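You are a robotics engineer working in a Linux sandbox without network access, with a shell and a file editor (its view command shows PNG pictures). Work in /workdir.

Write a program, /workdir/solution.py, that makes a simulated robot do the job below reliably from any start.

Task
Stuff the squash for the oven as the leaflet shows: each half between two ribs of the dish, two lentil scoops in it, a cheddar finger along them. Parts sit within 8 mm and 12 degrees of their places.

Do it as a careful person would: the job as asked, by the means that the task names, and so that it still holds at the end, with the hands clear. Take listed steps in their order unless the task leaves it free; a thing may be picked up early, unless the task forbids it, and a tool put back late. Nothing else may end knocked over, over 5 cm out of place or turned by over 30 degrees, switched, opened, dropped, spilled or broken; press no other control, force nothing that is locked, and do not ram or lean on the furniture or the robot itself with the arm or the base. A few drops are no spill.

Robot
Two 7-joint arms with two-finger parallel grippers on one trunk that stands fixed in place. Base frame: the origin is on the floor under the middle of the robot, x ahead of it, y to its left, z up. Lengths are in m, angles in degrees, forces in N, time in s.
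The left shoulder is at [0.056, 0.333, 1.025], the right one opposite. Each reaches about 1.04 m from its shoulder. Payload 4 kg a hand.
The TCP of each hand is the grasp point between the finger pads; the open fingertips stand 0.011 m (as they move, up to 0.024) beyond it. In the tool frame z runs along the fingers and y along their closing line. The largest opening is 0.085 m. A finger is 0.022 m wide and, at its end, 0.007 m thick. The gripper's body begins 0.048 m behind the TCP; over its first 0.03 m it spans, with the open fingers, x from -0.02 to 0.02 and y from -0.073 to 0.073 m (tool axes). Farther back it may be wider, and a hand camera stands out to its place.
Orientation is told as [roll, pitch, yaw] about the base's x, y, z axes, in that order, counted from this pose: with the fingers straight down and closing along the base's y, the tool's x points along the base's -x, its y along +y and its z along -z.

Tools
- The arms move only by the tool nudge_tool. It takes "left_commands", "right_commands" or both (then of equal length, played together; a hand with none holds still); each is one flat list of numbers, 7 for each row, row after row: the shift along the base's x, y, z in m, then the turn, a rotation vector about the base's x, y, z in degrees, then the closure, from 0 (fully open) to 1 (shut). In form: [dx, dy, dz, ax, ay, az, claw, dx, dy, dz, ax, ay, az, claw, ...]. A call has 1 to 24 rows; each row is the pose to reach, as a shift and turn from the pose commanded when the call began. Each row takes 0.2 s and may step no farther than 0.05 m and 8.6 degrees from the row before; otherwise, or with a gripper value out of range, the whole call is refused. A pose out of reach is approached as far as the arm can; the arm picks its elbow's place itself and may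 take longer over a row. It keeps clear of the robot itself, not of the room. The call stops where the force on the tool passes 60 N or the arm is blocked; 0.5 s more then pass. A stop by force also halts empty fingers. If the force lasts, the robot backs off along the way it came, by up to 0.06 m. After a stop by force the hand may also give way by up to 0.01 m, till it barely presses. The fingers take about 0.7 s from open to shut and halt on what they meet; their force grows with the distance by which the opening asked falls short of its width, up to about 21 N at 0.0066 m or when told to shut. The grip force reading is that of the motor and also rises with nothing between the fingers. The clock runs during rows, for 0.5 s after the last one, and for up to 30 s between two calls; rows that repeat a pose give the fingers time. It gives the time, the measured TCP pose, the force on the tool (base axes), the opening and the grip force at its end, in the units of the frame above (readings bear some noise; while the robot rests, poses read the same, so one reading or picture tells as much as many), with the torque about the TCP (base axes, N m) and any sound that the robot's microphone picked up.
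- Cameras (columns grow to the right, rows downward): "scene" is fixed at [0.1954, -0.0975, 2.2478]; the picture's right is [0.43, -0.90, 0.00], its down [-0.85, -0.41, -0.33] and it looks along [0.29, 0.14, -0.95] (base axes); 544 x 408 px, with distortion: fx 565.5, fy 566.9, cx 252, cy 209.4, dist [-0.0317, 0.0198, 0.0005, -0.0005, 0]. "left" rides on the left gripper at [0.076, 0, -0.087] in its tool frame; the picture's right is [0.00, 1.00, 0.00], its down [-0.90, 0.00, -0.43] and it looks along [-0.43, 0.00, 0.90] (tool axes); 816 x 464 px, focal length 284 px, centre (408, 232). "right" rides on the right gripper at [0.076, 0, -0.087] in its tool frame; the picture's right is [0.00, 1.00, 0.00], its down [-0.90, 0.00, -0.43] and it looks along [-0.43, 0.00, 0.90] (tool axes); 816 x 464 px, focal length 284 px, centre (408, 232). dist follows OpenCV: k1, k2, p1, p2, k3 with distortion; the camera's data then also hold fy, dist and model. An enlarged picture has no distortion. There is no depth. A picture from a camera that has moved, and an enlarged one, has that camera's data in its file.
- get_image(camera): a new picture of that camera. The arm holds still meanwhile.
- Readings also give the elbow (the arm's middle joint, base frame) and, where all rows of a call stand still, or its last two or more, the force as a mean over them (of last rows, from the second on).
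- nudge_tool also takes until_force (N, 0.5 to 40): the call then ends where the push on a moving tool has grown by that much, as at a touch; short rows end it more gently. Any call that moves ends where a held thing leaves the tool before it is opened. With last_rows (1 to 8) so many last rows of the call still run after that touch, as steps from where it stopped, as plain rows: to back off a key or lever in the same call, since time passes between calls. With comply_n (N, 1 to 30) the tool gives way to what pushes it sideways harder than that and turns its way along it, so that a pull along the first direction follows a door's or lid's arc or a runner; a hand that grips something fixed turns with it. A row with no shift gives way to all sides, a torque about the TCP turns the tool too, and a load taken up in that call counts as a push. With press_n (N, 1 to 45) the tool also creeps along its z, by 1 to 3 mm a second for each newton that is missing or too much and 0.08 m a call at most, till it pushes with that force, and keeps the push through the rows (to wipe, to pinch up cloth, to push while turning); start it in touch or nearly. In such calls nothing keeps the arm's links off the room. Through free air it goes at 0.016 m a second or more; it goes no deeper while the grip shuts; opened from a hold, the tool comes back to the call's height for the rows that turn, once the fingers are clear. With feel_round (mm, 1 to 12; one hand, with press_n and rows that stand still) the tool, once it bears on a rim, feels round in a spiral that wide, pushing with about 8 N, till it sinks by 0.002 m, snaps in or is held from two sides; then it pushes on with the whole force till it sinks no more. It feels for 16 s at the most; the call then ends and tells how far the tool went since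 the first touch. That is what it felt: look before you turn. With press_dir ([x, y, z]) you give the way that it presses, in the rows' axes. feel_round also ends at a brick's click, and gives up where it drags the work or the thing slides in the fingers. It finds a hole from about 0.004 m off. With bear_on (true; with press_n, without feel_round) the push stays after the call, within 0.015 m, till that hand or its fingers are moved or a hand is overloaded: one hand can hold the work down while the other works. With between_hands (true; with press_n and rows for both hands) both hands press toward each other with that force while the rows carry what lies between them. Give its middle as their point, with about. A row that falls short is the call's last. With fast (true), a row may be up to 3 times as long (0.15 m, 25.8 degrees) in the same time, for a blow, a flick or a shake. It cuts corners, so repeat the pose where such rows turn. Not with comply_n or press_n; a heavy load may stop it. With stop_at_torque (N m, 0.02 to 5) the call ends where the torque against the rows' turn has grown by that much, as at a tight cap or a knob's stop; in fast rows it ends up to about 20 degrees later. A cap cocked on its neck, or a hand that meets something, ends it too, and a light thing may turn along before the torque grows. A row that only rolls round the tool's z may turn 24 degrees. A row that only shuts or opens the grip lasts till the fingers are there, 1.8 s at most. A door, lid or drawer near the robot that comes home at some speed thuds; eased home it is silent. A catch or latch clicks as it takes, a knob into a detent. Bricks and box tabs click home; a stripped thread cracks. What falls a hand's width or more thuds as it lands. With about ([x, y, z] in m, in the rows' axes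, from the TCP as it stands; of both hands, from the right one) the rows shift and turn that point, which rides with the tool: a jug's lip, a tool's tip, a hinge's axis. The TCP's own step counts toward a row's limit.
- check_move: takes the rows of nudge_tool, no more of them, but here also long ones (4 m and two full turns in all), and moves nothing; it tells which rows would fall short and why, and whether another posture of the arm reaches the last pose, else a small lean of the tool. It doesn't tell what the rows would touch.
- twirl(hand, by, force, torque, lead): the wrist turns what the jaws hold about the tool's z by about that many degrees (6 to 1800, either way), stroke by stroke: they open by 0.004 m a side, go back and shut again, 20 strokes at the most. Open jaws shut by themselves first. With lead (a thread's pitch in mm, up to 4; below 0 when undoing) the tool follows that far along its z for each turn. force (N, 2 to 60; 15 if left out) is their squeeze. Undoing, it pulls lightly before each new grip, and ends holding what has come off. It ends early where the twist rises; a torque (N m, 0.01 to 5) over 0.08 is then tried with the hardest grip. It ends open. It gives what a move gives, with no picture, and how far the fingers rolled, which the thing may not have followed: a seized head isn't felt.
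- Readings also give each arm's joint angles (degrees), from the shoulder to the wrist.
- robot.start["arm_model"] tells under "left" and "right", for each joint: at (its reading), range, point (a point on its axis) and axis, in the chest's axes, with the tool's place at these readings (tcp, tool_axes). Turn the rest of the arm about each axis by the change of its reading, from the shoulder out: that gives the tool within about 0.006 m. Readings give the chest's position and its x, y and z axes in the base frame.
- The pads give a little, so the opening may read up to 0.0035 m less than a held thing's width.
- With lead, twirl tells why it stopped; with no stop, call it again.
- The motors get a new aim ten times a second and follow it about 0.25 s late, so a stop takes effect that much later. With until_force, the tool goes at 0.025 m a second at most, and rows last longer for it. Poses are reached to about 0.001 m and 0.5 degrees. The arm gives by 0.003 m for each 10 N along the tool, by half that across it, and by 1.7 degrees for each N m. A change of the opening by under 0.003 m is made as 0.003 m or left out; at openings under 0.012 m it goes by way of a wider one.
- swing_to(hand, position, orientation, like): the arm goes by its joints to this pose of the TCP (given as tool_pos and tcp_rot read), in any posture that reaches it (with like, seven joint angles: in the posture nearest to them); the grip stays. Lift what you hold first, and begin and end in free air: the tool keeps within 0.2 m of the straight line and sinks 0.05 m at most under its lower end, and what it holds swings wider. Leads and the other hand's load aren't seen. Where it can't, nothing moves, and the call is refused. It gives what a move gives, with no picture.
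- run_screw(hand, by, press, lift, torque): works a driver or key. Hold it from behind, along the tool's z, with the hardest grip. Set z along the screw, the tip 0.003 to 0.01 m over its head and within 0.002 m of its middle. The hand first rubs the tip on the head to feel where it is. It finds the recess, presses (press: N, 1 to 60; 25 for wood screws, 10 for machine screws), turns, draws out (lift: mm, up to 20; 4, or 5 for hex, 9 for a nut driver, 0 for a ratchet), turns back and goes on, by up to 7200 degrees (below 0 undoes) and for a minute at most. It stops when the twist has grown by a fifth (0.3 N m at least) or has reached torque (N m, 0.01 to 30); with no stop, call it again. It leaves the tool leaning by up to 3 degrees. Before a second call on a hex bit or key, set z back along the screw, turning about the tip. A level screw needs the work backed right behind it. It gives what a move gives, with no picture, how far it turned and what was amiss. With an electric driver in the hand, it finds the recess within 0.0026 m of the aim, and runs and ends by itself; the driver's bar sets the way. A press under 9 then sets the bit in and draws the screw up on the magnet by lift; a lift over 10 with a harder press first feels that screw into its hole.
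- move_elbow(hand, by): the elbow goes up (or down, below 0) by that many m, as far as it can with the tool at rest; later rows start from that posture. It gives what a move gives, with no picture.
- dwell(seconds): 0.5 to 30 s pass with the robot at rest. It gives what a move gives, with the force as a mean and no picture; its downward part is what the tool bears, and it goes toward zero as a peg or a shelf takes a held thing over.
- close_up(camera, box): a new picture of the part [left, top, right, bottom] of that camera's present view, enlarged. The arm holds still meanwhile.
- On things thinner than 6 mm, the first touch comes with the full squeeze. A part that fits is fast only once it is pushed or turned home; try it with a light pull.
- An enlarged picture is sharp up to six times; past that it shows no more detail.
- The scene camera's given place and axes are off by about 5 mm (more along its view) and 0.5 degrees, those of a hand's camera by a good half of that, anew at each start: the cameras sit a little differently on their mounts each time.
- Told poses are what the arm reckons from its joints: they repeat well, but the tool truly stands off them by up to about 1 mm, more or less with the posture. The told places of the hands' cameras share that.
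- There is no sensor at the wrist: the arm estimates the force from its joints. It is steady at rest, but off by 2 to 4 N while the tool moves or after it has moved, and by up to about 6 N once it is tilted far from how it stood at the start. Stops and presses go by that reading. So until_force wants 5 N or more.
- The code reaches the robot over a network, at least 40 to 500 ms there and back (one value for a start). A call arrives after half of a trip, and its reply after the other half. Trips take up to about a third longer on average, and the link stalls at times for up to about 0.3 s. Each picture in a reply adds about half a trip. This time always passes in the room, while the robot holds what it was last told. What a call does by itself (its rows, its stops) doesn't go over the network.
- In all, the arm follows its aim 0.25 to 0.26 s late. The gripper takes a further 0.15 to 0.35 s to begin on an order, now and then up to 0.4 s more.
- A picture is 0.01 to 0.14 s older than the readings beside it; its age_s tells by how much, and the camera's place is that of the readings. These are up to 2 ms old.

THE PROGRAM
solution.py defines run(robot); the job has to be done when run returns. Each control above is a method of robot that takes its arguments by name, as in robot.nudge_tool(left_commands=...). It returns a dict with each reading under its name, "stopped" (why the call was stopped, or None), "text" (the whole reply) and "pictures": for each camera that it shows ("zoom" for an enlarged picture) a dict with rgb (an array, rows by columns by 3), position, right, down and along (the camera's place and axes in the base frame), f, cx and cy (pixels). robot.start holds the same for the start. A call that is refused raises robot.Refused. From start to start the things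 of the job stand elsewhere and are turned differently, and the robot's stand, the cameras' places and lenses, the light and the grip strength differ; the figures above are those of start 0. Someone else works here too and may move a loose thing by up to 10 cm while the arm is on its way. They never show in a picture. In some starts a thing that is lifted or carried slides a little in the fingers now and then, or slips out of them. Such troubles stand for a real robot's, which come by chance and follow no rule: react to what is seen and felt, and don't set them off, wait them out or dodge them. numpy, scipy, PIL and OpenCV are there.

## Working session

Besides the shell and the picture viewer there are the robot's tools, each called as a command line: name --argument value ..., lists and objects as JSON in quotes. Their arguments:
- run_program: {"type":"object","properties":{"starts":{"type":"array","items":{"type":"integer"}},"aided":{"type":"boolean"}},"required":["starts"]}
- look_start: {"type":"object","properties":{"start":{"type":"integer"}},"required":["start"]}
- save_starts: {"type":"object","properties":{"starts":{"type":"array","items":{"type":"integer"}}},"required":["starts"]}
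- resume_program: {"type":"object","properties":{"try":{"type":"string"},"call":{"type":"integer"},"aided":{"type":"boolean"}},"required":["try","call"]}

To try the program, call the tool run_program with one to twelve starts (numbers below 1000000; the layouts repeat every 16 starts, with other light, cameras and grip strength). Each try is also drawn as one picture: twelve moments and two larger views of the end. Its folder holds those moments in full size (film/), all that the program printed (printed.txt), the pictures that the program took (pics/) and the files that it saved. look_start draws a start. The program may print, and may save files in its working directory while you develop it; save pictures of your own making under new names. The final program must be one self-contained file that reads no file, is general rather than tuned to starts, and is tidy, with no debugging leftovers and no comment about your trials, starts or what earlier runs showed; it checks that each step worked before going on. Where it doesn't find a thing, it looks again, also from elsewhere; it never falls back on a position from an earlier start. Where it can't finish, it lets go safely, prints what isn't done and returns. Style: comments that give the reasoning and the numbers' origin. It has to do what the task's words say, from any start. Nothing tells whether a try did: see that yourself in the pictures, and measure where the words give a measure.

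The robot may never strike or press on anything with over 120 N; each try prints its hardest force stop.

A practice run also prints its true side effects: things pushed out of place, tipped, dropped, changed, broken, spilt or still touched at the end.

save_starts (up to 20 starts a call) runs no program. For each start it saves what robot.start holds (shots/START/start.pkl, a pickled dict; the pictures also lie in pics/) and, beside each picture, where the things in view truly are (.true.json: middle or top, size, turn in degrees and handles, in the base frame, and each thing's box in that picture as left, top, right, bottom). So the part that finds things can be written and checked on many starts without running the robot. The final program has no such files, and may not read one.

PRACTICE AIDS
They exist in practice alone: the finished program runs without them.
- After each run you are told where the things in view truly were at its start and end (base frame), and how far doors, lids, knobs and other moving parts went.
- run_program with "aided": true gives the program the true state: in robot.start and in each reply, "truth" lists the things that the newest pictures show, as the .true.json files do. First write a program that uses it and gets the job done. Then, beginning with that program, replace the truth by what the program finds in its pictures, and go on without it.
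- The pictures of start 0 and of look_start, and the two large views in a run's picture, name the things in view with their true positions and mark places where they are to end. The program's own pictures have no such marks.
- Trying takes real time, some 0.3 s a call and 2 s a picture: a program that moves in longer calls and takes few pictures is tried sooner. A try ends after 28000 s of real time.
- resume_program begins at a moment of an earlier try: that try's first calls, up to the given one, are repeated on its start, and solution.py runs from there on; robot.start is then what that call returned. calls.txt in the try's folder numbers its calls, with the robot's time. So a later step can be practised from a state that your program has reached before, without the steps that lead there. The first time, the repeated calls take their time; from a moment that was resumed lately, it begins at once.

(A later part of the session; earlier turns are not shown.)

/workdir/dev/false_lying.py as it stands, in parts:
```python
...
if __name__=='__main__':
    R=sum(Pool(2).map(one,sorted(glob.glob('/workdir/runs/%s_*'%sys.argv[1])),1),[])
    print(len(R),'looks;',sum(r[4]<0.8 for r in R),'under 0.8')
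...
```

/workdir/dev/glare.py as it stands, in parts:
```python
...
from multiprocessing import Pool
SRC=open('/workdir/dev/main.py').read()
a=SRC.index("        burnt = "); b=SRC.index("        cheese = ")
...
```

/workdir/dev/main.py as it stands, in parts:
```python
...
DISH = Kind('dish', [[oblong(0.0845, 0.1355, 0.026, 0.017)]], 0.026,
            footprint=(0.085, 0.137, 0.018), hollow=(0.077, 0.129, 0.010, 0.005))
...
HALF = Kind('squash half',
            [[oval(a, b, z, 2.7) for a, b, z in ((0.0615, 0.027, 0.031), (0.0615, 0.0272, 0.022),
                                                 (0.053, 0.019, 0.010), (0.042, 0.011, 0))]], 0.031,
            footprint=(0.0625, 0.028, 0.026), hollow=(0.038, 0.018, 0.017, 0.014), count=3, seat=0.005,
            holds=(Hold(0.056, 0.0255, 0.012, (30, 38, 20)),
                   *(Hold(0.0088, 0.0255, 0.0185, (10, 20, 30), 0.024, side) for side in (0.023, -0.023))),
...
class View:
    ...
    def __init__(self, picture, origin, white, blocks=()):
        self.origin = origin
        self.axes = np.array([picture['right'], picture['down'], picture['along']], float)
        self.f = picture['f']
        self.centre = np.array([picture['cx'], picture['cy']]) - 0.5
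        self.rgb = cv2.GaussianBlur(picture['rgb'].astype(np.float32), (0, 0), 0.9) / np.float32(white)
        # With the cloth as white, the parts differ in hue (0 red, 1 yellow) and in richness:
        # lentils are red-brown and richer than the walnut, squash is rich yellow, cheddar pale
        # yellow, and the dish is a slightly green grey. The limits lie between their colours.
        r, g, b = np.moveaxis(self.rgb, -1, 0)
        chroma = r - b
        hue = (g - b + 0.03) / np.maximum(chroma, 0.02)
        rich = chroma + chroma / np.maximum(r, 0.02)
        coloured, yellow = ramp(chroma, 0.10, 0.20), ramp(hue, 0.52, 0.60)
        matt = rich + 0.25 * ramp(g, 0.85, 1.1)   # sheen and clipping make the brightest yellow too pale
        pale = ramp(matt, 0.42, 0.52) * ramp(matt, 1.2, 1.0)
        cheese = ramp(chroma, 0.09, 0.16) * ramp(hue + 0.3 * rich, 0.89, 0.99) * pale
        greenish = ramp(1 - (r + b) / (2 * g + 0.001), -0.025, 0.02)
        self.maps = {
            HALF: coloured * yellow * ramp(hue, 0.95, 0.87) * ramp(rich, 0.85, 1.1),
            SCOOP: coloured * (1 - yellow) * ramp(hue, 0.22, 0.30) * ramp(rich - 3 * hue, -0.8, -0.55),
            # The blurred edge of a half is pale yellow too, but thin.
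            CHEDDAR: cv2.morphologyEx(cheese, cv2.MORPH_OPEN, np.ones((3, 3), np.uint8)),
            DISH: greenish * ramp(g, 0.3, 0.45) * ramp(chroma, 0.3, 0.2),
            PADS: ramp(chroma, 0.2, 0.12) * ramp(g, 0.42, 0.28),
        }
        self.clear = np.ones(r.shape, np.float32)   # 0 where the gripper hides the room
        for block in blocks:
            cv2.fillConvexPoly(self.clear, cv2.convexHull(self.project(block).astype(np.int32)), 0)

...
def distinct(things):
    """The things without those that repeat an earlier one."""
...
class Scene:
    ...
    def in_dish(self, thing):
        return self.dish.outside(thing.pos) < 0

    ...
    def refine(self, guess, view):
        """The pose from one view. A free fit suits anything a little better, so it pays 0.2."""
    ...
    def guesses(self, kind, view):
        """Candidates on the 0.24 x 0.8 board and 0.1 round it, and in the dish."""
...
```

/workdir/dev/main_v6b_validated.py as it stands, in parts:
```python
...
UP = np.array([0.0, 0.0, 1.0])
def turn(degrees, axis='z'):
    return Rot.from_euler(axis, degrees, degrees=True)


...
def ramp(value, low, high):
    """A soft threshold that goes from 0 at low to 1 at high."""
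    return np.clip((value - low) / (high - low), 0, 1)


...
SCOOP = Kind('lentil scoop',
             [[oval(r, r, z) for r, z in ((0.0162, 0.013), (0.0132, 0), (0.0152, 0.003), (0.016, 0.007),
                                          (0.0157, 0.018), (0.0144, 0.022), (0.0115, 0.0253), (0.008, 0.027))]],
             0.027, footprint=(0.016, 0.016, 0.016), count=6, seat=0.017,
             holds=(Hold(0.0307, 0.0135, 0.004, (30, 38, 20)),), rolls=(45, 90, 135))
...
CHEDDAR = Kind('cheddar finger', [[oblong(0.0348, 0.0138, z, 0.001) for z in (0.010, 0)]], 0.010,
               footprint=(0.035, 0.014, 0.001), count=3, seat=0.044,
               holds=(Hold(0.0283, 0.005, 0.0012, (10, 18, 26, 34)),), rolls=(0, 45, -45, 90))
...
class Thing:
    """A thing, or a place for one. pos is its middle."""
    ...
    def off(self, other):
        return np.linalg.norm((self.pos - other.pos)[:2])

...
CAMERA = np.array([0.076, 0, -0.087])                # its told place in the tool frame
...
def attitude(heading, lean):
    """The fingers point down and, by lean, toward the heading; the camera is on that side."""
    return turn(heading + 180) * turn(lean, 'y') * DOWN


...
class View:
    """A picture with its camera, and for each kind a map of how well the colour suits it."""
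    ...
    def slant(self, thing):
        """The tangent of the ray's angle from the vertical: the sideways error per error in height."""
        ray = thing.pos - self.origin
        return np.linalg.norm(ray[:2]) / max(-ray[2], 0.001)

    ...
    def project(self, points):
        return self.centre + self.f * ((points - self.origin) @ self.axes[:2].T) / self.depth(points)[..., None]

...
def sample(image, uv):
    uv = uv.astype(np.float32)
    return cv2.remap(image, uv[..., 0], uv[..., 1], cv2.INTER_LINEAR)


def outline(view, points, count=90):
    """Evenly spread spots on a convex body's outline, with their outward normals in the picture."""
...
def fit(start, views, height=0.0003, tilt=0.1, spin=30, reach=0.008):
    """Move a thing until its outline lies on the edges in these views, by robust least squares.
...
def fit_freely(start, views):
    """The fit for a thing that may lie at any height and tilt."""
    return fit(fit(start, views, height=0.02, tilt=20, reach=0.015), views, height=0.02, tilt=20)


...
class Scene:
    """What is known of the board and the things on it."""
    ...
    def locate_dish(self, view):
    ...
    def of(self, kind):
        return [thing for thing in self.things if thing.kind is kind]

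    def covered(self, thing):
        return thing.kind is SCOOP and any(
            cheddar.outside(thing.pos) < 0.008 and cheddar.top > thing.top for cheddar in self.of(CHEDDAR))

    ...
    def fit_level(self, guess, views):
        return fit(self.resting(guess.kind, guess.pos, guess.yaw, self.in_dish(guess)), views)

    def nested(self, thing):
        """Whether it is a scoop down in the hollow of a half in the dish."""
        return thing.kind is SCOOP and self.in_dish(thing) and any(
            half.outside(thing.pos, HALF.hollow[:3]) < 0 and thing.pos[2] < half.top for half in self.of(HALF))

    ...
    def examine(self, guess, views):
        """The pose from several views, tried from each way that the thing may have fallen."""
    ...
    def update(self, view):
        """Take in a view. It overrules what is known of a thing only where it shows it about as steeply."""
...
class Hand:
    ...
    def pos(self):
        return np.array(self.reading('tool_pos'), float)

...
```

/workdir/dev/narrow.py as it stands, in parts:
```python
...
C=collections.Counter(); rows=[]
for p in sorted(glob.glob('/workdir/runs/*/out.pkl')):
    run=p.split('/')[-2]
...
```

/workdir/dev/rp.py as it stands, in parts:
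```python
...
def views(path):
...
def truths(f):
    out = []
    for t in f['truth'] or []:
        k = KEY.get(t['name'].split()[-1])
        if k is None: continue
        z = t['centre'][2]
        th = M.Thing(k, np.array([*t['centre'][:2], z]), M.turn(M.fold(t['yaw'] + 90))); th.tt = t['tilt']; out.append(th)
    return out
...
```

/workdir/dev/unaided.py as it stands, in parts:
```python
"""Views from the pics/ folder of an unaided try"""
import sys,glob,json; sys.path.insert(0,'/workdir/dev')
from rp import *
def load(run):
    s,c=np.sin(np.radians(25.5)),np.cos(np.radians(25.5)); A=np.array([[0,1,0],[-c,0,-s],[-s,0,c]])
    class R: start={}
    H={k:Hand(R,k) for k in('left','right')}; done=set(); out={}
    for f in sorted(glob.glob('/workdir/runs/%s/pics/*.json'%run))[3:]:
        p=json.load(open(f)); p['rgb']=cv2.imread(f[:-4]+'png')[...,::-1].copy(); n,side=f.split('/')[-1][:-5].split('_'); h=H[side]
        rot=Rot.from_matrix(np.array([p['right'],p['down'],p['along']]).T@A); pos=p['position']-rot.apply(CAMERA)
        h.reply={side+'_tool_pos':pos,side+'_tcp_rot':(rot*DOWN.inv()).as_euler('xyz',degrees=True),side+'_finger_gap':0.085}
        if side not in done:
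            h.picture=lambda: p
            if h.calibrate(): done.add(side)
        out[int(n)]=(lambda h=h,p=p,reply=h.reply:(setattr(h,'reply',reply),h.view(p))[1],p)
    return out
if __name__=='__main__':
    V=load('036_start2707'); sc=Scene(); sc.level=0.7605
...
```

View /tmp/a.png

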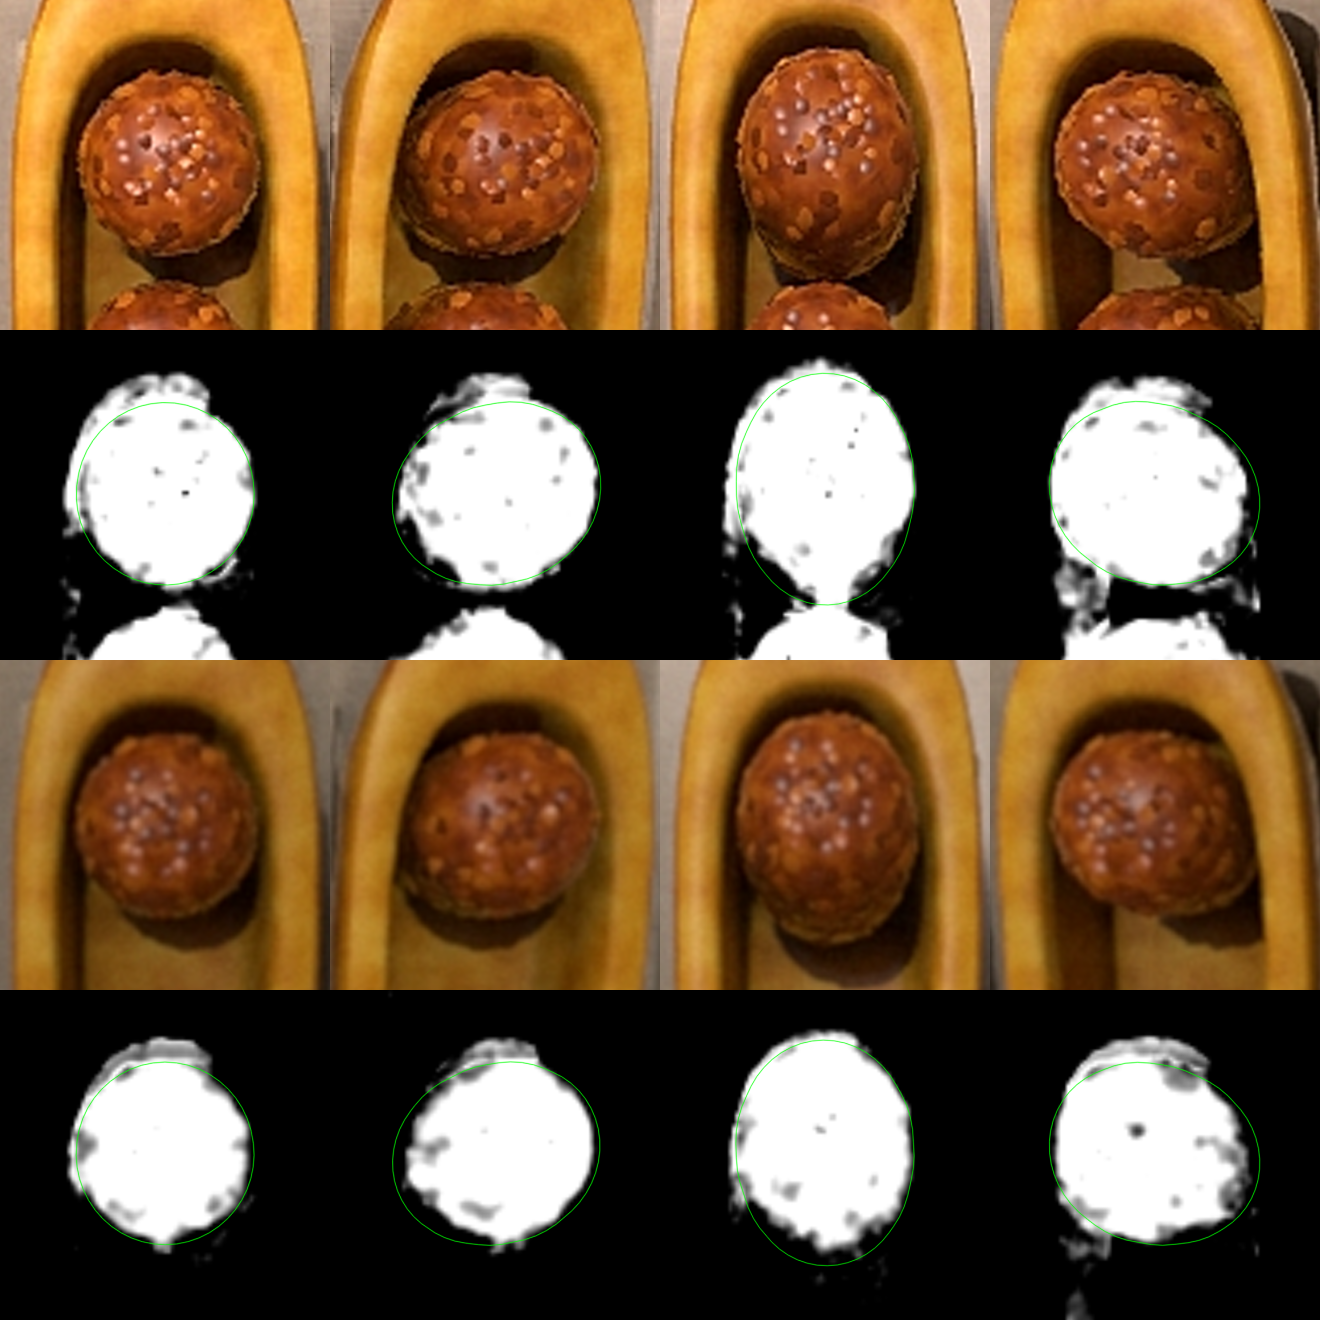

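```bash
cd /workdir && nproc && cat > dev/cases.py <<'EOF'
"""cache crops of scoops in hollows (and on the board) with several views each"""
import sys,glob,pickle; sys.path.insert(0,'/workdir/dev')
from unaided import *
from multiprocessing import Pool
def cut(v,pic,white,pos):
    c=v.project(pos[None])[0].astype(int); x0,y0=max(c[0]-70,0),max(c[1]-70,0)
    p={k:pic[k] for k in('right','down','along','f')}; p.update(rgb=pic['rgb'][y0:y0+140,x0:x0+140].copy(),cx=pic['cx']-x0,cy=pic['cy']-y0)
    return p,v.origin,white,v.clear[y0:y0+140,x0:x0+140].astype(np.uint8)
def white(v,pic):
    return cv2.GaussianBlur(pic['rgb'].astype(np.float32),(0,0),0.9).mean((0,1))/v.rgb.mean((0,1))
def pack(run,n,vs,pics,pos,tilt):
    g=Thing(SCOOP,pos,turn(0)); o=sorted(range(len(vs)),key=lambda i:vs[i].slant(g))[:4]; o=o[:1]+[i for i in o[1:] if vs[i].slant(g)<0.8]
    return dict(run=run,n=n,k=len(vs),pos=pos,tilt=tilt,views=[cut(vs[i],pics[i],white(vs[i],pics[i]),pos) for i in o])
def subs(g):
    return [g[:3],g[3:7]] if len(g)>=7 else [g[:3]] if len(g) in (3,5,6) else [g] if len(g)==4 else []
def grouped(V,ok):
    groups=[];g=[]
    for f in V:
        if ok(f) and (not g or f['n']-g[-1]['n']<=3): g.append(f)
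        else: groups.append(g); g=[f] if ok(f) else []
    return [s for g in groups+[g] for s in subs(g)]
near=lambda sub,p: min(np.hypot(p[0]-0.06-f['pos'][0],p[1]-f['pos'][1]) for f in sub)<=(0.045 if len(sub)==3 else 0.01)
def aided(path):
    out=[]
    try: V=views(path)
    except Exception as e: return out
    ok=lambda f: f['truth'] and abs(f['pos'][2]-0.86)<0.006 and f['gap']>0.08 and np.degrees((f['rot']*attitude(0,18).inv()).magnitude())<2
    done=set()
    for sub in grouped(V,ok):
        T=truths(sub[0])+truths(sub[1])+truths(sub[2]); vs=None
        for t in T:
            key=(tuple(t.pos),len(sub))
            if t.kind is not SCOOP or not 0.77<t.pos[2]<0.7935 or key in done or not near(sub,t.pos): continue
            if any(c.kind is CHEDDAR and c.off(t)<0.05 and c.pos[2]>0.79 for c in T): continue
            done.add(key); vs=vs or [f['mk']() for f in sub]
            out.append(pack(path.split('/')[-2],sub[0]['n'],vs,[f['pic'] for f in sub],t.pos,t.tt))
    return out
def plain(d):
    run=d.split('/')[-1]; out=[]; L=load(run); V=[]; sc=Scene()
    for n,(mk,p) in L.items():
        if sc.dish is None and p['position'][2]>1: sc.locate_dish(mk()); sc.level=0.7605
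        V.append(dict(n=n,mk=mk,pic=p,pos=np.array(p['position'])-attitude(0,18).apply(CAMERA)))
    ok=lambda f: abs(f['pos'][2]-0.86)<0.006 and abs(f['pic']['along'][0]+0.13)<0.03
    for sub in grouped(V,ok):
        vs=[f['mk']() for f in sub]; sc.things=[]
        for v in vs: sc.update(v)
        for t in sc.of(SCOOP):
            if sc.nested(t) and not sc.covered(t) and near(sub,t.pos) and not any(c.off(t)<0.05 for c in sc.of(CHEDDAR)):
                out.append(pack(run,sub[0]['n'],vs,[f['pic'] for f in sub],np.r_[sc.fit_level(t,vs).pos[:2],0.79],-1))
    return out
if __name__=='__main__':
    P=[p for p in sorted(glob.glob('/workdir/runs/*/out.pkl')) if int(p.split('/')[-2][:3])>=20]
    U=[d for r in('048','050','057') for d in sorted(glob.glob('/workdir/runs/%s_*'%r)) if not d.endswith(('10505','8804'))]
    with Pool(2) as pool: R=sum(pool.map(aided,P,1),[])+sum(pool.map(plain,U,1),[])
    pickle.dump(R,open('/workdir/dev/cases.pkl','wb')); print(len(R))
    import collections; print(collections.Counter((r['k'],'dish' if r['pos'][2]>0.783 else 'board','?' if r['tilt']<0 else 'up' if r['tilt']<10 else 'side' if abs(r['tilt']-90)<20 else 'down' if r['tilt']>160 else 'lean') for r in R))
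EOF
time python3 dev/cases.py
```

```text
2
853
Counter({(3, 'dish', 'up'): 349, (4, 'board', 'up'): 108, (3, 'dish', '?'): 108, (4, 'dish', 'up'): 72, (4, 'board', 'side'): 70, (3, 'dish', 'side'): 56, (4, 'dish', 'side'): 52, (4, 'board', 'down'): 9, (4, 'board', 'lean'): 6, (3, 'board', 'side'): 4, (3, 'dish', 'down'): 4, (4, 'dish', 'down'): 4, (3, 'dish', 'lean'): 4, (4, 'dish', '?'): 3, (3, 'board', 'up'): 2, (4, 'dish', 'lean'): 2})
real	5m24.799s
user	9m14.194s
sys	0m20.695s
```

```bash
cd /workdir && cat > dev/ev.py <<'EOF'
import sys,pickle; sys.path.insert(0,'/workdir/dev')
from rp import *
from multiprocessing import Pool
cv2.setNumThreads(1)
C=pickle.load(open('/workdir/dev/cases.pkl','rb'))
def label(r): return 'up' if r['tilt']<10 else 'side' if abs(r['tilt']-90)<20 else 'down' if r['tilt']>160 else 'lean'
def mk(c,var=None):
    vs=[]
    for p,o,w,cl in c['views']:
        v=View(p,o,w); v.clear=cl.astype(np.float32)
        if var: v.maps[SCOOP]=var(v).astype(np.float32)
        vs.append(v)
    return vs
if __name__=='__main__':
    # radial colour profiles round upright scoops in hollows
    rows=[]
    for c in C:
        if label(c)!='up' or c['pos'][2]<0.783: continue
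        v=mk(c)[0]; t=fit(Thing(SCOOP,np.r_[c['pos'][:2],0.791],turn(0)),mk(c))
        if v.slant(t)>0.2: continue
        spots,nrm=outline(v,t.points); uv=v.project(spots)[:,None]+np.array([-8,-3,3])[:,None]*nrm[:,None]
        rows.append(np.concatenate([sample(v.rgb,uv),sample(v.maps[SCOOP],uv)[...,None]],-1))
    A=np.concatenate(rows); print(A.shape)
    spill=A[:,2,3]>0.5; print('spill share',spill.mean(),'hole share',(A[:,1,3]<0.5).mean())
    for name,X in (('deep',A[:,0]),('inside',A[:,1]),('inside at spill',A[spill,1]),('spill',A[spill,2]),('outside',A[~spill,2])):
        r,g,b=X[:,:3].T
        print(name,'r',np.percentile(r,[2,10,50,90,98]).round(2),'hue',np.percentile((g-b+0.03)/np.maximum(r-b,0.02),[2,10,50,90,98]).round(2),'g/r',np.percentile(g/r,[2,10,50,90,98]).round(2),'b/r',np.percentile(b/r,[10,50,90]).round(2))
EOF
time python3 dev/ev.py
```

```text
(44370, 3, 4)
spill share 0.07313500112688753 hole share 0.03389677710164526
deep r [0.44 0.52 0.67 0.82 0.91] hue [0.41 0.43 0.47 0.51 0.54] g/r [0.44 0.47 0.51 0.56 0.61] b/r [0.09 0.15 0.23]
inside r [0.33 0.41 0.56 0.73 0.84] hue [0.45 0.47 0.51 0.55 0.57] g/r [0.44 0.47 0.51 0.56 0.59] b/r [0.06 0.11 0.19]
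inside at spill r [0.28 0.41 0.67 0.81 0.9 ] hue [0.44 0.45 0.48 0.52 0.55] g/r [0.39 0.46 0.51 0.56 0.59] b/r [0.07 0.15 0.22]
spill r [0.16 0.17 0.21 0.3  0.51] hue [0.44 0.48 0.52 0.55 0.56] g/r [0.29 0.33 0.39 0.45 0.52] b/r [0.   0.02 0.09]
outside r [0.09 0.12 0.31 0.56 0.69] hue [0.53 0.58 0.7  0.77 0.79] g/r [0.26 0.37 0.63 0.75 0.79] b/r [0.01 0.06 0.24]
real	0m14.419s
user	0m13.460s
sys	0m0.376s
```

```bash
cd /workdir && cat > dev/ev2.py <<'EOF'
import sys; sys.path.insert(0,'/workdir/dev')
from ev import *
def variant(c0,c1,h0,h1):
    def f(v):
        r,g,b=np.moveaxis(v.rgb,-1,0); chroma=r-b; hue=(g-b+0.03)/np.maximum(chroma,0.02); rich=chroma+chroma/np.maximum(r,0.02)
        return ramp(chroma,c0,c1)*ramp(hue,h1,h0)*ramp(hue,0.22,0.30)*ramp(rich-3*hue,-0.8,-0.55)
    return f
def one(a):
    i,par=a; c=C[i]; vs=mk(c,variant(*par)); dish=c['pos'][2]>0.783
    lv=fit(Thing(SCOOP,np.r_[c['pos'][:2]+[0.001,0],0.7603+0.017*dish+0.0135],turn(0)),vs)
    fr=[fit_freely(replace(lv,rot=turn(y)*turn(90,'x')),vs) for y in range(0,360,45)]
    s=max([x for x in fr if abs(x.tilt-90)<25] or fr,key=lambda x:x.snug)
    rg=max((fit(Thing(SCOOP,lv.pos+0.002*UP,turn(y)*turn(90,'x')),vs) for y in range(0,360,45)),key=lambda x:x.snug)
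    l1=fit(lv,vs[:1]); r1=max((fit(Thing(SCOOP,l1.pos+0.002*UP,turn(y)*turn(90,'x')),vs[:1]) for y in range(0,360,45)),key=lambda x:x.snug)
    return dict(i=i,k=c['k'],dish=dish,lab=label(c),m=lv.match,lv=lv.snug,free=s.snug,z=s.pos[2],rigid=rg.snug,l1=l1.snug,r1=r1.snug,err=np.linalg.norm((lv.pos-c['pos'])[:2]),known=c['tilt']>=0)
def report(R):
    for dish,k in ((1,3),(1,4),(0,4)):
        up=[r for r in R if r['dish']==dish and r['k']==k and r['lab']=='up']; ly=[r for r in R if r['dish']==dish and r['k']==k and r['lab']=='side']
        print(' dish' if dish else ' board',k,len(up),len(ly),'up: snug',np.percentile([r['lv'] for r in up],[0,10,50]).round(2),'match',np.percentile([r['m'] for r in up],[0,10,50]).round(2),'err',(1000*np.percentile([r['err'] for r in up if r['known']],[50,90,100])).round(1),'lying match max %.2f'%max(r['m'] for r in ly))
        for a,b in (('free','lv'),('rigid','lv'),('r1','l1')):
            print('    ',a.ljust(5),np.sort([r[a]/r[b] for r in up])[-5:].round(2),np.sort([r[a]/r[b] for r in ly])[:5].round(2))
if __name__=='__main__':
    import os
    if os.path.exists('/tmp/sel.pkl'): sel=pickle.load(open('/tmp/sel.pkl','rb'))
    else:
        sel=[]
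        for i,c in enumerate(C):
            if label(c)=='side' or label(c)=='up' and c['k']==4 and (c['pos'][2]>0.783 or i%3==0): sel.append(i)
            elif label(c)=='up' and c['pos'][2]>0.783 and fit(Thing(SCOOP,np.r_[c['pos'][:2],0.791],turn(0)),mk(c)).snug<0.68: sel.append(i)
        pickle.dump(sel,open('/tmp/sel.pkl','wb'))
    for par in eval(sys.argv[1]):
        with Pool(2) as p: R=p.map(one,[(i,par) for i in sel],8)
        print(par); report(R); pickle.dump(R,open('/tmp/ev_%s.pkl'%'_'.join(map(str,par)),'wb')); sys.stdout.flush()
EOF
export OMP_NUM_THREADS=1 OPENBLAS_NUM_THREADS=1; time python3 dev/ev2.py "[(0.10,0.20,0.52,0.60),(0.18,0.32,0.52,0.60),(0.18,0.32,0.55,0.63)]"
```

```text
(0.1, 0.2, 0.52, 0.6)
 dish 3 218 56 up: snug [0.45 0.56 0.63] match [0.56 0.68 0.74] err [1.1 1.8 3. ] lying match max 0.87
     free  [1.12 1.14 1.16 1.19 1.3 ] [1.13 1.14 1.16 1.18 1.18]
     rigid [1.02 1.03 1.08 1.09 1.23] [0.98 1.   1.04 1.07 1.1 ]
     r1    [1.2  1.21 1.26 1.29 1.37] [0.84 0.93 0.96 0.99 1.02]
 dish 4 75 52 up: snug [0.42 0.59 0.66] match [0.55 0.7  0.78] err [1.  1.6 2.2] lying match max 0.80
     free  [0.99 1.   1.   1.04 1.08] [1.15 1.21 1.22 1.25 1.26]
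     rigid [0.88 0.88 0.89 0.96 0.96] [0.99 1.07 1.09 1.12 1.13]
     r1    [0.93 0.93 0.94 0.98 0.99] [0.92 0.93 0.96 0.99 1.02]
 board 4 42 70 up: snug [0.49 0.81 0.87] match [0.69 0.93 0.98] err [0.7 1.4 2.1] lying match max 0.94
     free  [0.97 0.98 0.98 1.01 1.17] [1.19 1.2  1.27 1.31 1.35]
     rigid [0.81 0.83 0.84 0.87 1.1 ] [1.05 1.1  1.13 1.18 1.19]
     r1    [0.75 0.75 0.76 0.76 0.94] [1.08 1.09 1.1  1.1  1.1 ]
(0.18, 0.32, 0.52, 0.6)
 dish 3 218 56 up: snug [0.45 0.62 0.67] match [0.55 0.73 0.79] err [1.1 1.8 2.7] lying match max 0.87
     free  [1.04 1.05 1.07 1.16 1.18] [1.13 1.16 1.19 1.2  1.24]
     rigid [0.94 0.94 0.95 0.96 0.97] [1.03 1.03 1.07 1.12 1.13]
     r1    [0.89 0.91 0.91 0.96 1.08] [0.89 1.01 1.02 1.03 1.03]
 dish 4 75 52 up: snug [0.44 0.61 0.68] match [0.54 0.72 0.78] err [1.  1.6 2.1] lying match max 0.81
     free  [0.98 0.98 0.98 0.99 1.03] [1.2  1.21 1.23 1.23 1.27]
     rigid [0.84 0.85 0.85 0.9  0.93] [1.04 1.05 1.07 1.12 1.15]
     r1    [0.82 0.83 0.83 0.84 0.94] [0.91 0.93 0.95 1.   1.  ]
 board 4 42 70 up: snug [0.49 0.72 0.82] match [0.7  0.83 0.91] err [0.7 1.3 2.1] lying match max 0.89
     free  [0.96 0.97 0.97 1.05 1.15] [1.18 1.19 1.25 1.29 1.36]
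     rigid [0.83 0.83 0.84 0.9  1.07] [1.03 1.09 1.12 1.15 1.19]
     r1    [0.74 0.75 0.75 0.78 0.95] [1.04 1.06 1.07 1.08 1.09]
(0.18, 0.32, 0.55, 0.63)
 dish 3 218 56 up: snug [0.53 0.67 0.73] match [0.64 0.78 0.84] err [1.  1.7 2.3] lying match max 0.89
     free  [1.02 1.03 1.04 1.08 1.1 ] [1.22 1.22 1.23 1.27 1.29]
     rigid [0.92 0.92 0.94 0.94 0.95] [1.09 1.1  1.13 1.15 1.21]
     r1    [0.91 0.92 0.92 0.94 1.1 ] [1.04 1.05 1.06 1.1  1.11]
 dish 4 75 52 up: snug [0.51 0.66 0.73] match [0.64 0.78 0.84] err [1.  1.5 2. ] lying match max 0.84
     free  [1.   1.01 1.02 1.03 1.04] [1.23 1.24 1.26 1.3  1.3 ]
     rigid [0.86 0.86 0.9  0.9  0.95] [1.04 1.14 1.16 1.16 1.21]
     r1    [0.86 0.87 0.87 0.92 0.96] [0.97 0.99 1.02 1.07 1.09]
 board 4 42 70 up: snug [0.49 0.73 0.83] match [0.7  0.85 0.92] err [0.7 1.4 2.1] lying match max 0.90
     free  [0.96 0.97 0.97 1.04 1.16] [1.18 1.2  1.26 1.29 1.29]
     rigid [0.84 0.85 0.86 0.9  1.09] [1.04 1.1  1.13 1.15 1.16]
     r1    [0.76 0.76 0.76 0.77 0.92] [1.03 1.03 1.08 1.08 1.09]
real	7m21.317s
user	13m45.728s
sys	0m0.710s
```

```bash
cd /workdir && python3 - <<'EOF'
import re
s=open('dev/ev2.py').read()
s=s.replace("def variant(c0,c1,h0,h1):","def variant(c0,c1,h0,h1,b0=9,b1=10):").replace("return ramp(chroma,c0,c1)*ramp(hue,h1,h0)","return ramp(chroma,0.1,0.2)*(1-ramp(chroma,c1,c0)*ramp(b/np.maximum(r,0.02),b1,b0))*ramp(hue,h1,h0)")
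open('dev/ev2.py','w').write(s)
EOF
export OMP_NUM_THREADS=1 OPENBLAS_NUM_THREADS=1; time python3 dev/ev2.py "[(0.22,0.34,0.55,0.63,0.08,0.16),(0.22,0.34,0.57,0.65,0.08,0.16),(0.14,0.28,0.56,0.64)]"
```

```text
(0.22, 0.34, 0.55, 0.63, 0.08, 0.16)
 dish 3 218 56 up: snug [0.53 0.66 0.72] match [0.63 0.77 0.83] err [1.  1.7 2.3] lying match max 0.88
     free  [1.04 1.05 1.05 1.06 1.06] [1.25 1.25 1.26 1.29 1.29]
     rigid [0.92 0.92 0.93 0.95 0.96] [1.1  1.13 1.15 1.16 1.21]
     r1    [0.9  0.9  0.9  0.93 1.1 ] [1.01 1.04 1.07 1.09 1.09]
 dish 4 75 52 up: snug [0.49 0.64 0.71] match [0.62 0.77 0.82] err [1.  1.5 2. ] lying match max 0.84
     free  [1.01 1.01 1.02 1.02 1.03] [1.24 1.24 1.25 1.29 1.3 ]
     rigid [0.85 0.86 0.9  0.9  0.94] [1.06 1.11 1.14 1.15 1.2 ]
     r1    [0.86 0.86 0.87 0.91 0.98] [0.97 0.99 1.04 1.04 1.1 ]
 board 4 42 70 up: snug [0.49 0.77 0.85] match [0.7  0.9  0.96] err [0.7 1.4 2. ] lying match max 0.93
     free  [0.98 0.98 0.98 0.99 1.16] [1.19 1.23 1.29 1.31 1.33]
     rigid [0.83 0.83 0.83 0.86 1.09] [1.06 1.1  1.13 1.16 1.19]
     r1    [0.76 0.77 0.78 0.8  0.92] [1.05 1.09 1.09 1.1  1.11]
(0.22, 0.34, 0.57, 0.65, 0.08, 0.16)
 dish 3 218 56 up: snug [0.55 0.68 0.74] match [0.65 0.78 0.85] err [1.  1.7 2.2] lying match max 0.89
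     free  [1.04 1.05 1.05 1.05 1.05] [1.24 1.28 1.3  1.3  1.31]
     rigid [0.92 0.92 0.93 0.94 0.96] [1.16 1.16 1.19 1.2  1.21]
     r1    [0.93 0.94 0.97 0.97 1.04] [1.08 1.09 1.14 1.14 1.16]
 dish 4 75 52 up: snug [0.53 0.66 0.73] match [0.67 0.78 0.84] err [0.9 1.5 2. ] lying match max 0.84
     free  [1.03 1.03 1.03 1.04 1.05] [1.24 1.29 1.29 1.31 1.33]
     rigid [0.88 0.88 0.91 0.93 0.95] [1.05 1.13 1.16 1.2  1.2 ]
     r1    [0.88 0.89 0.89 0.96 0.99] [1.05 1.05 1.06 1.15 1.18]
 board 4 42 70 up: snug [0.49 0.77 0.86] match [0.7  0.91 0.96] err [0.7 1.4 2. ] lying match max 0.93
     free  [0.97 0.97 0.98 0.98 1.18] [1.19 1.29 1.29 1.3  1.32]
     rigid [0.82 0.82 0.85 0.87 1.09] [1.04 1.09 1.13 1.17 1.21]
     r1    [0.76 0.76 0.76 0.8  0.92] [1.04 1.08 1.1  1.1  1.1 ]
(0.14, 0.28, 0.56, 0.64)
 dish 3 218 56 up: snug [0.54 0.67 0.73] match [0.64 0.79 0.86] err [1.1 1.7 2.4] lying match max 0.89
     free  [1.04 1.05 1.05 1.06 1.06] [1.25 1.27 1.28 1.29 1.29]
     rigid [0.95 0.95 0.95 0.97 0.97] [1.11 1.12 1.16 1.16 1.18]
     r1    [0.97 0.97 0.98 1.01 1.06] [1.01 1.02 1.08 1.12 1.14]
 dish 4 75 52 up: snug [0.53 0.66 0.73] match [0.69 0.79 0.86] err [0.9 1.5 2. ] lying match max 0.85
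     free  [1.   1.   1.02 1.02 1.03] [1.2  1.26 1.27 1.28 1.31]
     rigid [0.88 0.88 0.89 0.94 0.96] [1.02 1.14 1.14 1.18 1.2 ]
     r1    [0.89 0.89 0.9  0.96 1.  ] [0.99 1.02 1.06 1.09 1.1 ]
 board 4 42 70 up: snug [0.5  0.77 0.86] match [0.71 0.89 0.95] err [0.7 1.4 2. ] lying match max 0.93
     free  [0.96 0.97 0.98 1.01 1.15] [1.22 1.26 1.28 1.3  1.34]
     rigid [0.83 0.84 0.86 0.87 1.09] [1.05 1.07 1.14 1.15 1.2 ]
     r1    [0.76 0.76 0.76 0.77 0.93] [1.04 1.07 1.09 1.1  1.1 ]
real	7m10.301s
user	13m33.564s
sys	0m0.661s
```

```bash
cd /workdir && python3 - <<'EOF'
s=open('dev/main.py').read()
old="""            SCOOP: coloured * (1 - yellow) * ramp(hue, 0.22, 0.30) * ramp(rich - 3 * hue, -0.8, -0.55),
"""
new="""            # In a hollow, lentils are tinged yellow and the shadow is red-brown, but half as bright.
            SCOOP: ramp(chroma, 0.14, 0.28) * reddish * ramp(rich - 3 * hue, -0.8, -0.55),
"""
assert old in s; s=s.replace(old,new)
old="""        coloured, yellow = ramp(chroma, 0.10, 0.20), ramp(hue, 0.52, 0.60)
"""
new="""        reddish, yellow = ramp(hue, 0.22, 0.30) * ramp(hue, 0.64, 0.56), ramp(hue, 0.52, 0.60) * ramp(hue, 0.95, 0.87)
"""
assert old in s; s=s.replace(old,new)
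old="""            HALF: coloured * yellow * ramp(hue, 0.95, 0.87) * ramp(rich, 0.85, 1.1),
"""
new="""            HALF: ramp(chroma, 0.10, 0.20) * yellow * ramp(rich, 0.85, 1.1),
"""
assert old in s; s=s.replace(old,new)
open('dev/main.py','w').write(s)
EOF
cat > dev/reg_scoop.py <<'EOF'
"""scoop detection in single views against the truth, for two versions of the program"""
import sys,glob,pickle,importlib,collections; sys.path.insert(0,'/workdir/dev')
import rp; from rp import *
import main_v6b as OLD, main as NEW
from multiprocessing import Pool
cv2.setNumThreads(1)
def one(path):
    out=[]
    try: V=views(path)
    except Exception: return out
    rng=np.random.default_rng(len(V)); V=[f for f in V if f['truth'] and f['gap']>0.08 and 0.85<f['pos'][2]<1.0]
    dish=next((t for f in V for t in truths(f) if t.kind is DISH),None)
    if dish is None: return out
    for f in [V[i] for i in rng.permutation(len(V))[:8]]:
        v=f['mk'](); white=cv2.GaussianBlur(f['pic']['rgb'].astype(np.float32),(0,0),0.9).mean((0,1))/v.rgb.mean((0,1))
        white=white*(1+float(sys.argv[1])*rng.normal(size=3))*np.exp(4*float(sys.argv[1])*rng.normal())
        T=[t for t in truths(f) if t.kind is SCOOP]; Ch=[t for t in truths(f) if t.kind is CHEDDAR]
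        for name,m in (('old',OLD),('new',NEW)):
            w=m.View(f['pic'],v.origin,white); w.clear=v.clear
            sc=m.Scene(); sc.level=0.7603; sc.dish=sc.area=m.Thing(m.DISH,dish.pos,dish.rot)
            sc.things=[m.Thing(m.HALF,t.pos,t.rot) for t in truths(f) if t.kind is HALF]
            F=[sc.refine(g,w) for g in sc.guesses(m.SCOOP,w)]
            F=m.distinct([t for t in sorted(F,key=lambda t:-t.match) if t.seen>0.45 and t.match>(0.55 if sc.in_dish(t) else 0.7)])
            for t in F:
                if all(t.off(u)>0.012 for u in T): out.append((name,'false',path.split('/')[-2],f['n'],t.pos,t.match,sc.in_dish(t)))
            for u in T:
                if u.tt>10 or any(c.off(u)<0.05 and c.pos[2]>0.79 for c in Ch) or v.slant(u)>0.8 or u.pos[2]>0.795: continue
                if sample(v.clear,v.project(u.points)[None]).mean()<0.9: continue
                t=min(F,key=u.off,default=None)
                if t is None or t.off(u)>0.012: out.append((name,'miss',path.split('/')[-2],f['n'],u.pos,v.slant(u),sc.in_dish(u)))
                else: out.append((name,'hit',t.off(u),t.match,t.tilt,v.slant(u),sc.in_dish(u)))
    return out
if __name__=='__main__':
    P=[p for p in sorted(glob.glob('/workdir/runs/*/out.pkl')) if int(p.split('/')[-2][:3])>=20]
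    with Pool(2) as pool: R=sum(pool.map(one,P,1),[])
    pickle.dump(R,open('/tmp/reg%s.pkl'%sys.argv[1],'wb')); print(len(P),'tries')
    for name in ('old','new'):
        for d in (0,1):
            X=[r for r in R if r[0]==name and r[-1]==d]; H=np.array([r[2:6] for r in X if r[1]=='hit']); S=H[H[:,3]<0.15]
            print(name,'dish' if d else 'board',dict(collections.Counter(r[1] for r in X)),'err',(1000*np.percentile(H[:,0],[50,95,100])).round(1),'match',np.percentile(H[:,1],[1,10,50]).round(2),'steep',len(S),np.percentile(S[:,1],[1,10,25,50]).round(2),'tilted',(H[:,2]>9).sum())
    for r in [r for r in R if r[1]=='false'][:12]: print(r[0],r[2],r[3],(r[4]*1000).round(),round(r[5],2),r[6])
EOF
export OMP_NUM_THREADS=1 OPENBLAS_NUM_THREADS=1; time python3 dev/reg_scoop.py 0
```

```text
93 tries
old board {'hit': 629, 'false': 3, 'miss': 8} err [ 1.1  2.4 11.1] match [0.84 0.95 1.  ] steep 131 [0.75 1.   1.   1.  ] tilted 7
old dish {'hit': 735, 'false': 6} err [1.2 3.  5.6] match [0.61 0.69 0.83] steep 157 [0.81 0.85 0.9  0.95] tilted 10
new board {'hit': 630, 'false': 3, 'miss': 7} err [ 1.1  2.4 10.9] match [0.77 0.9  1.  ] steep 132 [0.72 1.   1.   1.  ] tilted 8
new dish {'hit': 735, 'false': 1} err [1.2 3.2 5.1] match [0.67 0.79 0.92] steep 157 [0.87 0.92 0.98 1.  ] tilted 3
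old 020_start44 425 [662.  33. 791.] 0.98 True
new 020_start44 425 [662.  33. 791.] 0.94 True
old 020_start44 584 [578. 206. 774.] 0.79 False
new 020_start44 584 [577. 206. 774.] 0.78 False
old 020_start44 562 [579. 206. 774.] 0.76 False
new 020_start44 562 [577. 206. 774.] 0.8 False
old 020_start44 832 [581. 202. 774.] 0.74 False
new 020_start44 832 [578. 202. 774.] 0.8 False
old 022_start44 361 [621.  53. 772.] 0.55 True
old 023_start58 303 [752.  80. 791.] 0.59 True
old 030_start1066 178 [674. -57. 768.] 0.61 True
old 047_start6303 340 [674.  53. 772.] 0.61 True
real	2m1.010s
user	3m19.076s
sys	0m17.048s
```

```bash
cd /workdir && export OMP_NUM_THREADS=1 OPENBLAS_NUM_THREADS=1; python3 dev/reg_scoop.py 0.03 | grep -v 020_start44 | head -9; cat > dev/ev3.py <<'EOF'
"""examine(): the best of all free fits against the level one, with the program's own map"""
import sys; sys.path.insert(0,'/workdir/dev')
from ev import *
def one(i):
    c=C[i]; vs=mk(c); dish=c['pos'][2]>0.783
    lv=fit(Thing(SCOOP,np.r_[c['pos'][:2]+[0.001,0],0.7603+0.017*dish+0.0135],turn(0)),vs)
    fr=[fit_freely(replace(lv,rot=turn(y)*turn(r,'x')),vs) for y in range(0,360,45) for r in SCOOP.rolls]
    b=max(fr,key=lambda x:x.snug)
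    return dict(i=i,k=c['k'],dish=dish,lab=label(c),true=c['tilt'],m=lv.match,lv=lv.snug,ratio=b.snug/lv.snug,tilt=b.tilt,all=[(x.tilt,x.snug/lv.snug) for x in fr])
if __name__=='__main__':
    sel=pickle.load(open('/tmp/sel.pkl','rb'))+[i for i,c in enumerate(C) if label(c) in('lean','down')]
    with Pool(2) as p: R=p.map(one,sel,8)
    pickle.dump(R,open('/tmp/ev3.pkl','wb'))
    f=lambda X:' '.join('%.2f@%.0f'%(r['ratio'],r['tilt']) for r in X)
    for dish,k in ((1,3),(1,4),(0,4)):
        X=sorted((r for r in R if r['dish']==dish and r['k']==k),key=lambda r:r['ratio'])
        print(dish,k,'up',f([r for r in X if r['lab']=='up'][-9:])); print('   side',f([r for r in X if r['lab']=='side'][:6]),'| not lying:',f([r for r in X if r['lab']=='side' and abs(r['tilt']-90)>30]))
        print('   lean',[(int(r['true']),f([r])) for r in X if r['lab']=='lean'],'down',f([r for r in X if r['lab']=='down']))
EOF
time python3 dev/ev3.py
```

```text
93 tries
old board {'hit': 616, 'false': 2, 'miss': 21} err [ 1.2  2.4 11.8] match [0.77 0.92 1.  ] steep 130 [0.79 0.97 1.   1.  ] tilted 6
old dish {'hit': 704, 'miss': 31, 'false': 5} err [1.2 3.1 6.5] match [0.57 0.63 0.81] steep 154 [0.58 0.76 0.86 0.92] tilted 13
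new board {'hit': 616, 'false': 4, 'miss': 21} err [ 1.1  2.4 11.4] match [0.74 0.92 1.  ] steep 130 [0.8 1.  1.  1. ] tilted 5
new dish {'hit': 732, 'false': 2, 'miss': 3} err [1.1 3.2 7.3] match [0.62 0.73 0.9 ] steep 157 [0.8  0.89 0.94 0.99] tilted 7
old 022_start42 661 [675. -53. 773.] 0.62 True
old 022_start44 361 [621.  57. 768.] 0.63 True
new 023_start55 335 [414.  71. 774.] 0.71 False
old 030_start1096 222 [624. -58. 768.] 0.63 True
1 3 up 1.11@14 1.12@20 1.12@167 1.12@12 1.13@160 1.13@12 1.13@162 1.16@168 1.29@32
   side 1.24@80 1.24@82 1.26@82 1.28@82 1.29@87 1.33@83 | not lying: 
   lean [(129, '1.22@125'), (129, '1.33@119'), (129, '1.36@118'), (129, '1.37@119')] down 1.04@173 1.27@179 1.29@14 1.30@176
1 4 up 1.10@167 1.11@22 1.12@21 1.13@20 1.13@50 1.13@175 1.14@21 1.15@171 1.16@153
   side 1.20@84 1.26@85 1.26@85 1.29@83 1.32@84 1.32@86 | not lying: 
   lean [(129, '1.30@118'), (129, '1.38@119')] down 1.12@176 1.19@175 1.24@177 1.25@176
0 4 up 1.04@3 1.04@173 1.04@171 1.04@170 1.05@4 1.06@177 1.06@171 1.13@170 1.36@179
   side 1.24@99 1.27@102 1.28@89 1.31@85 1.33@85 1.33@81 | not lying: 
   lean [(113, '1.48@76'), (130, '1.55@126'), (130, '1.60@131'), (130, '1.72@129'), (16, '1.98@171'), (160, '2.10@171')] down 1.08@1 1.10@176 1.11@4 1.13@3 1.14@7 1.17@4 1.17@9 1.23@3 2.09@170
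real	4m31.539s
user	8m30.403s
sys	0m0.475s
```

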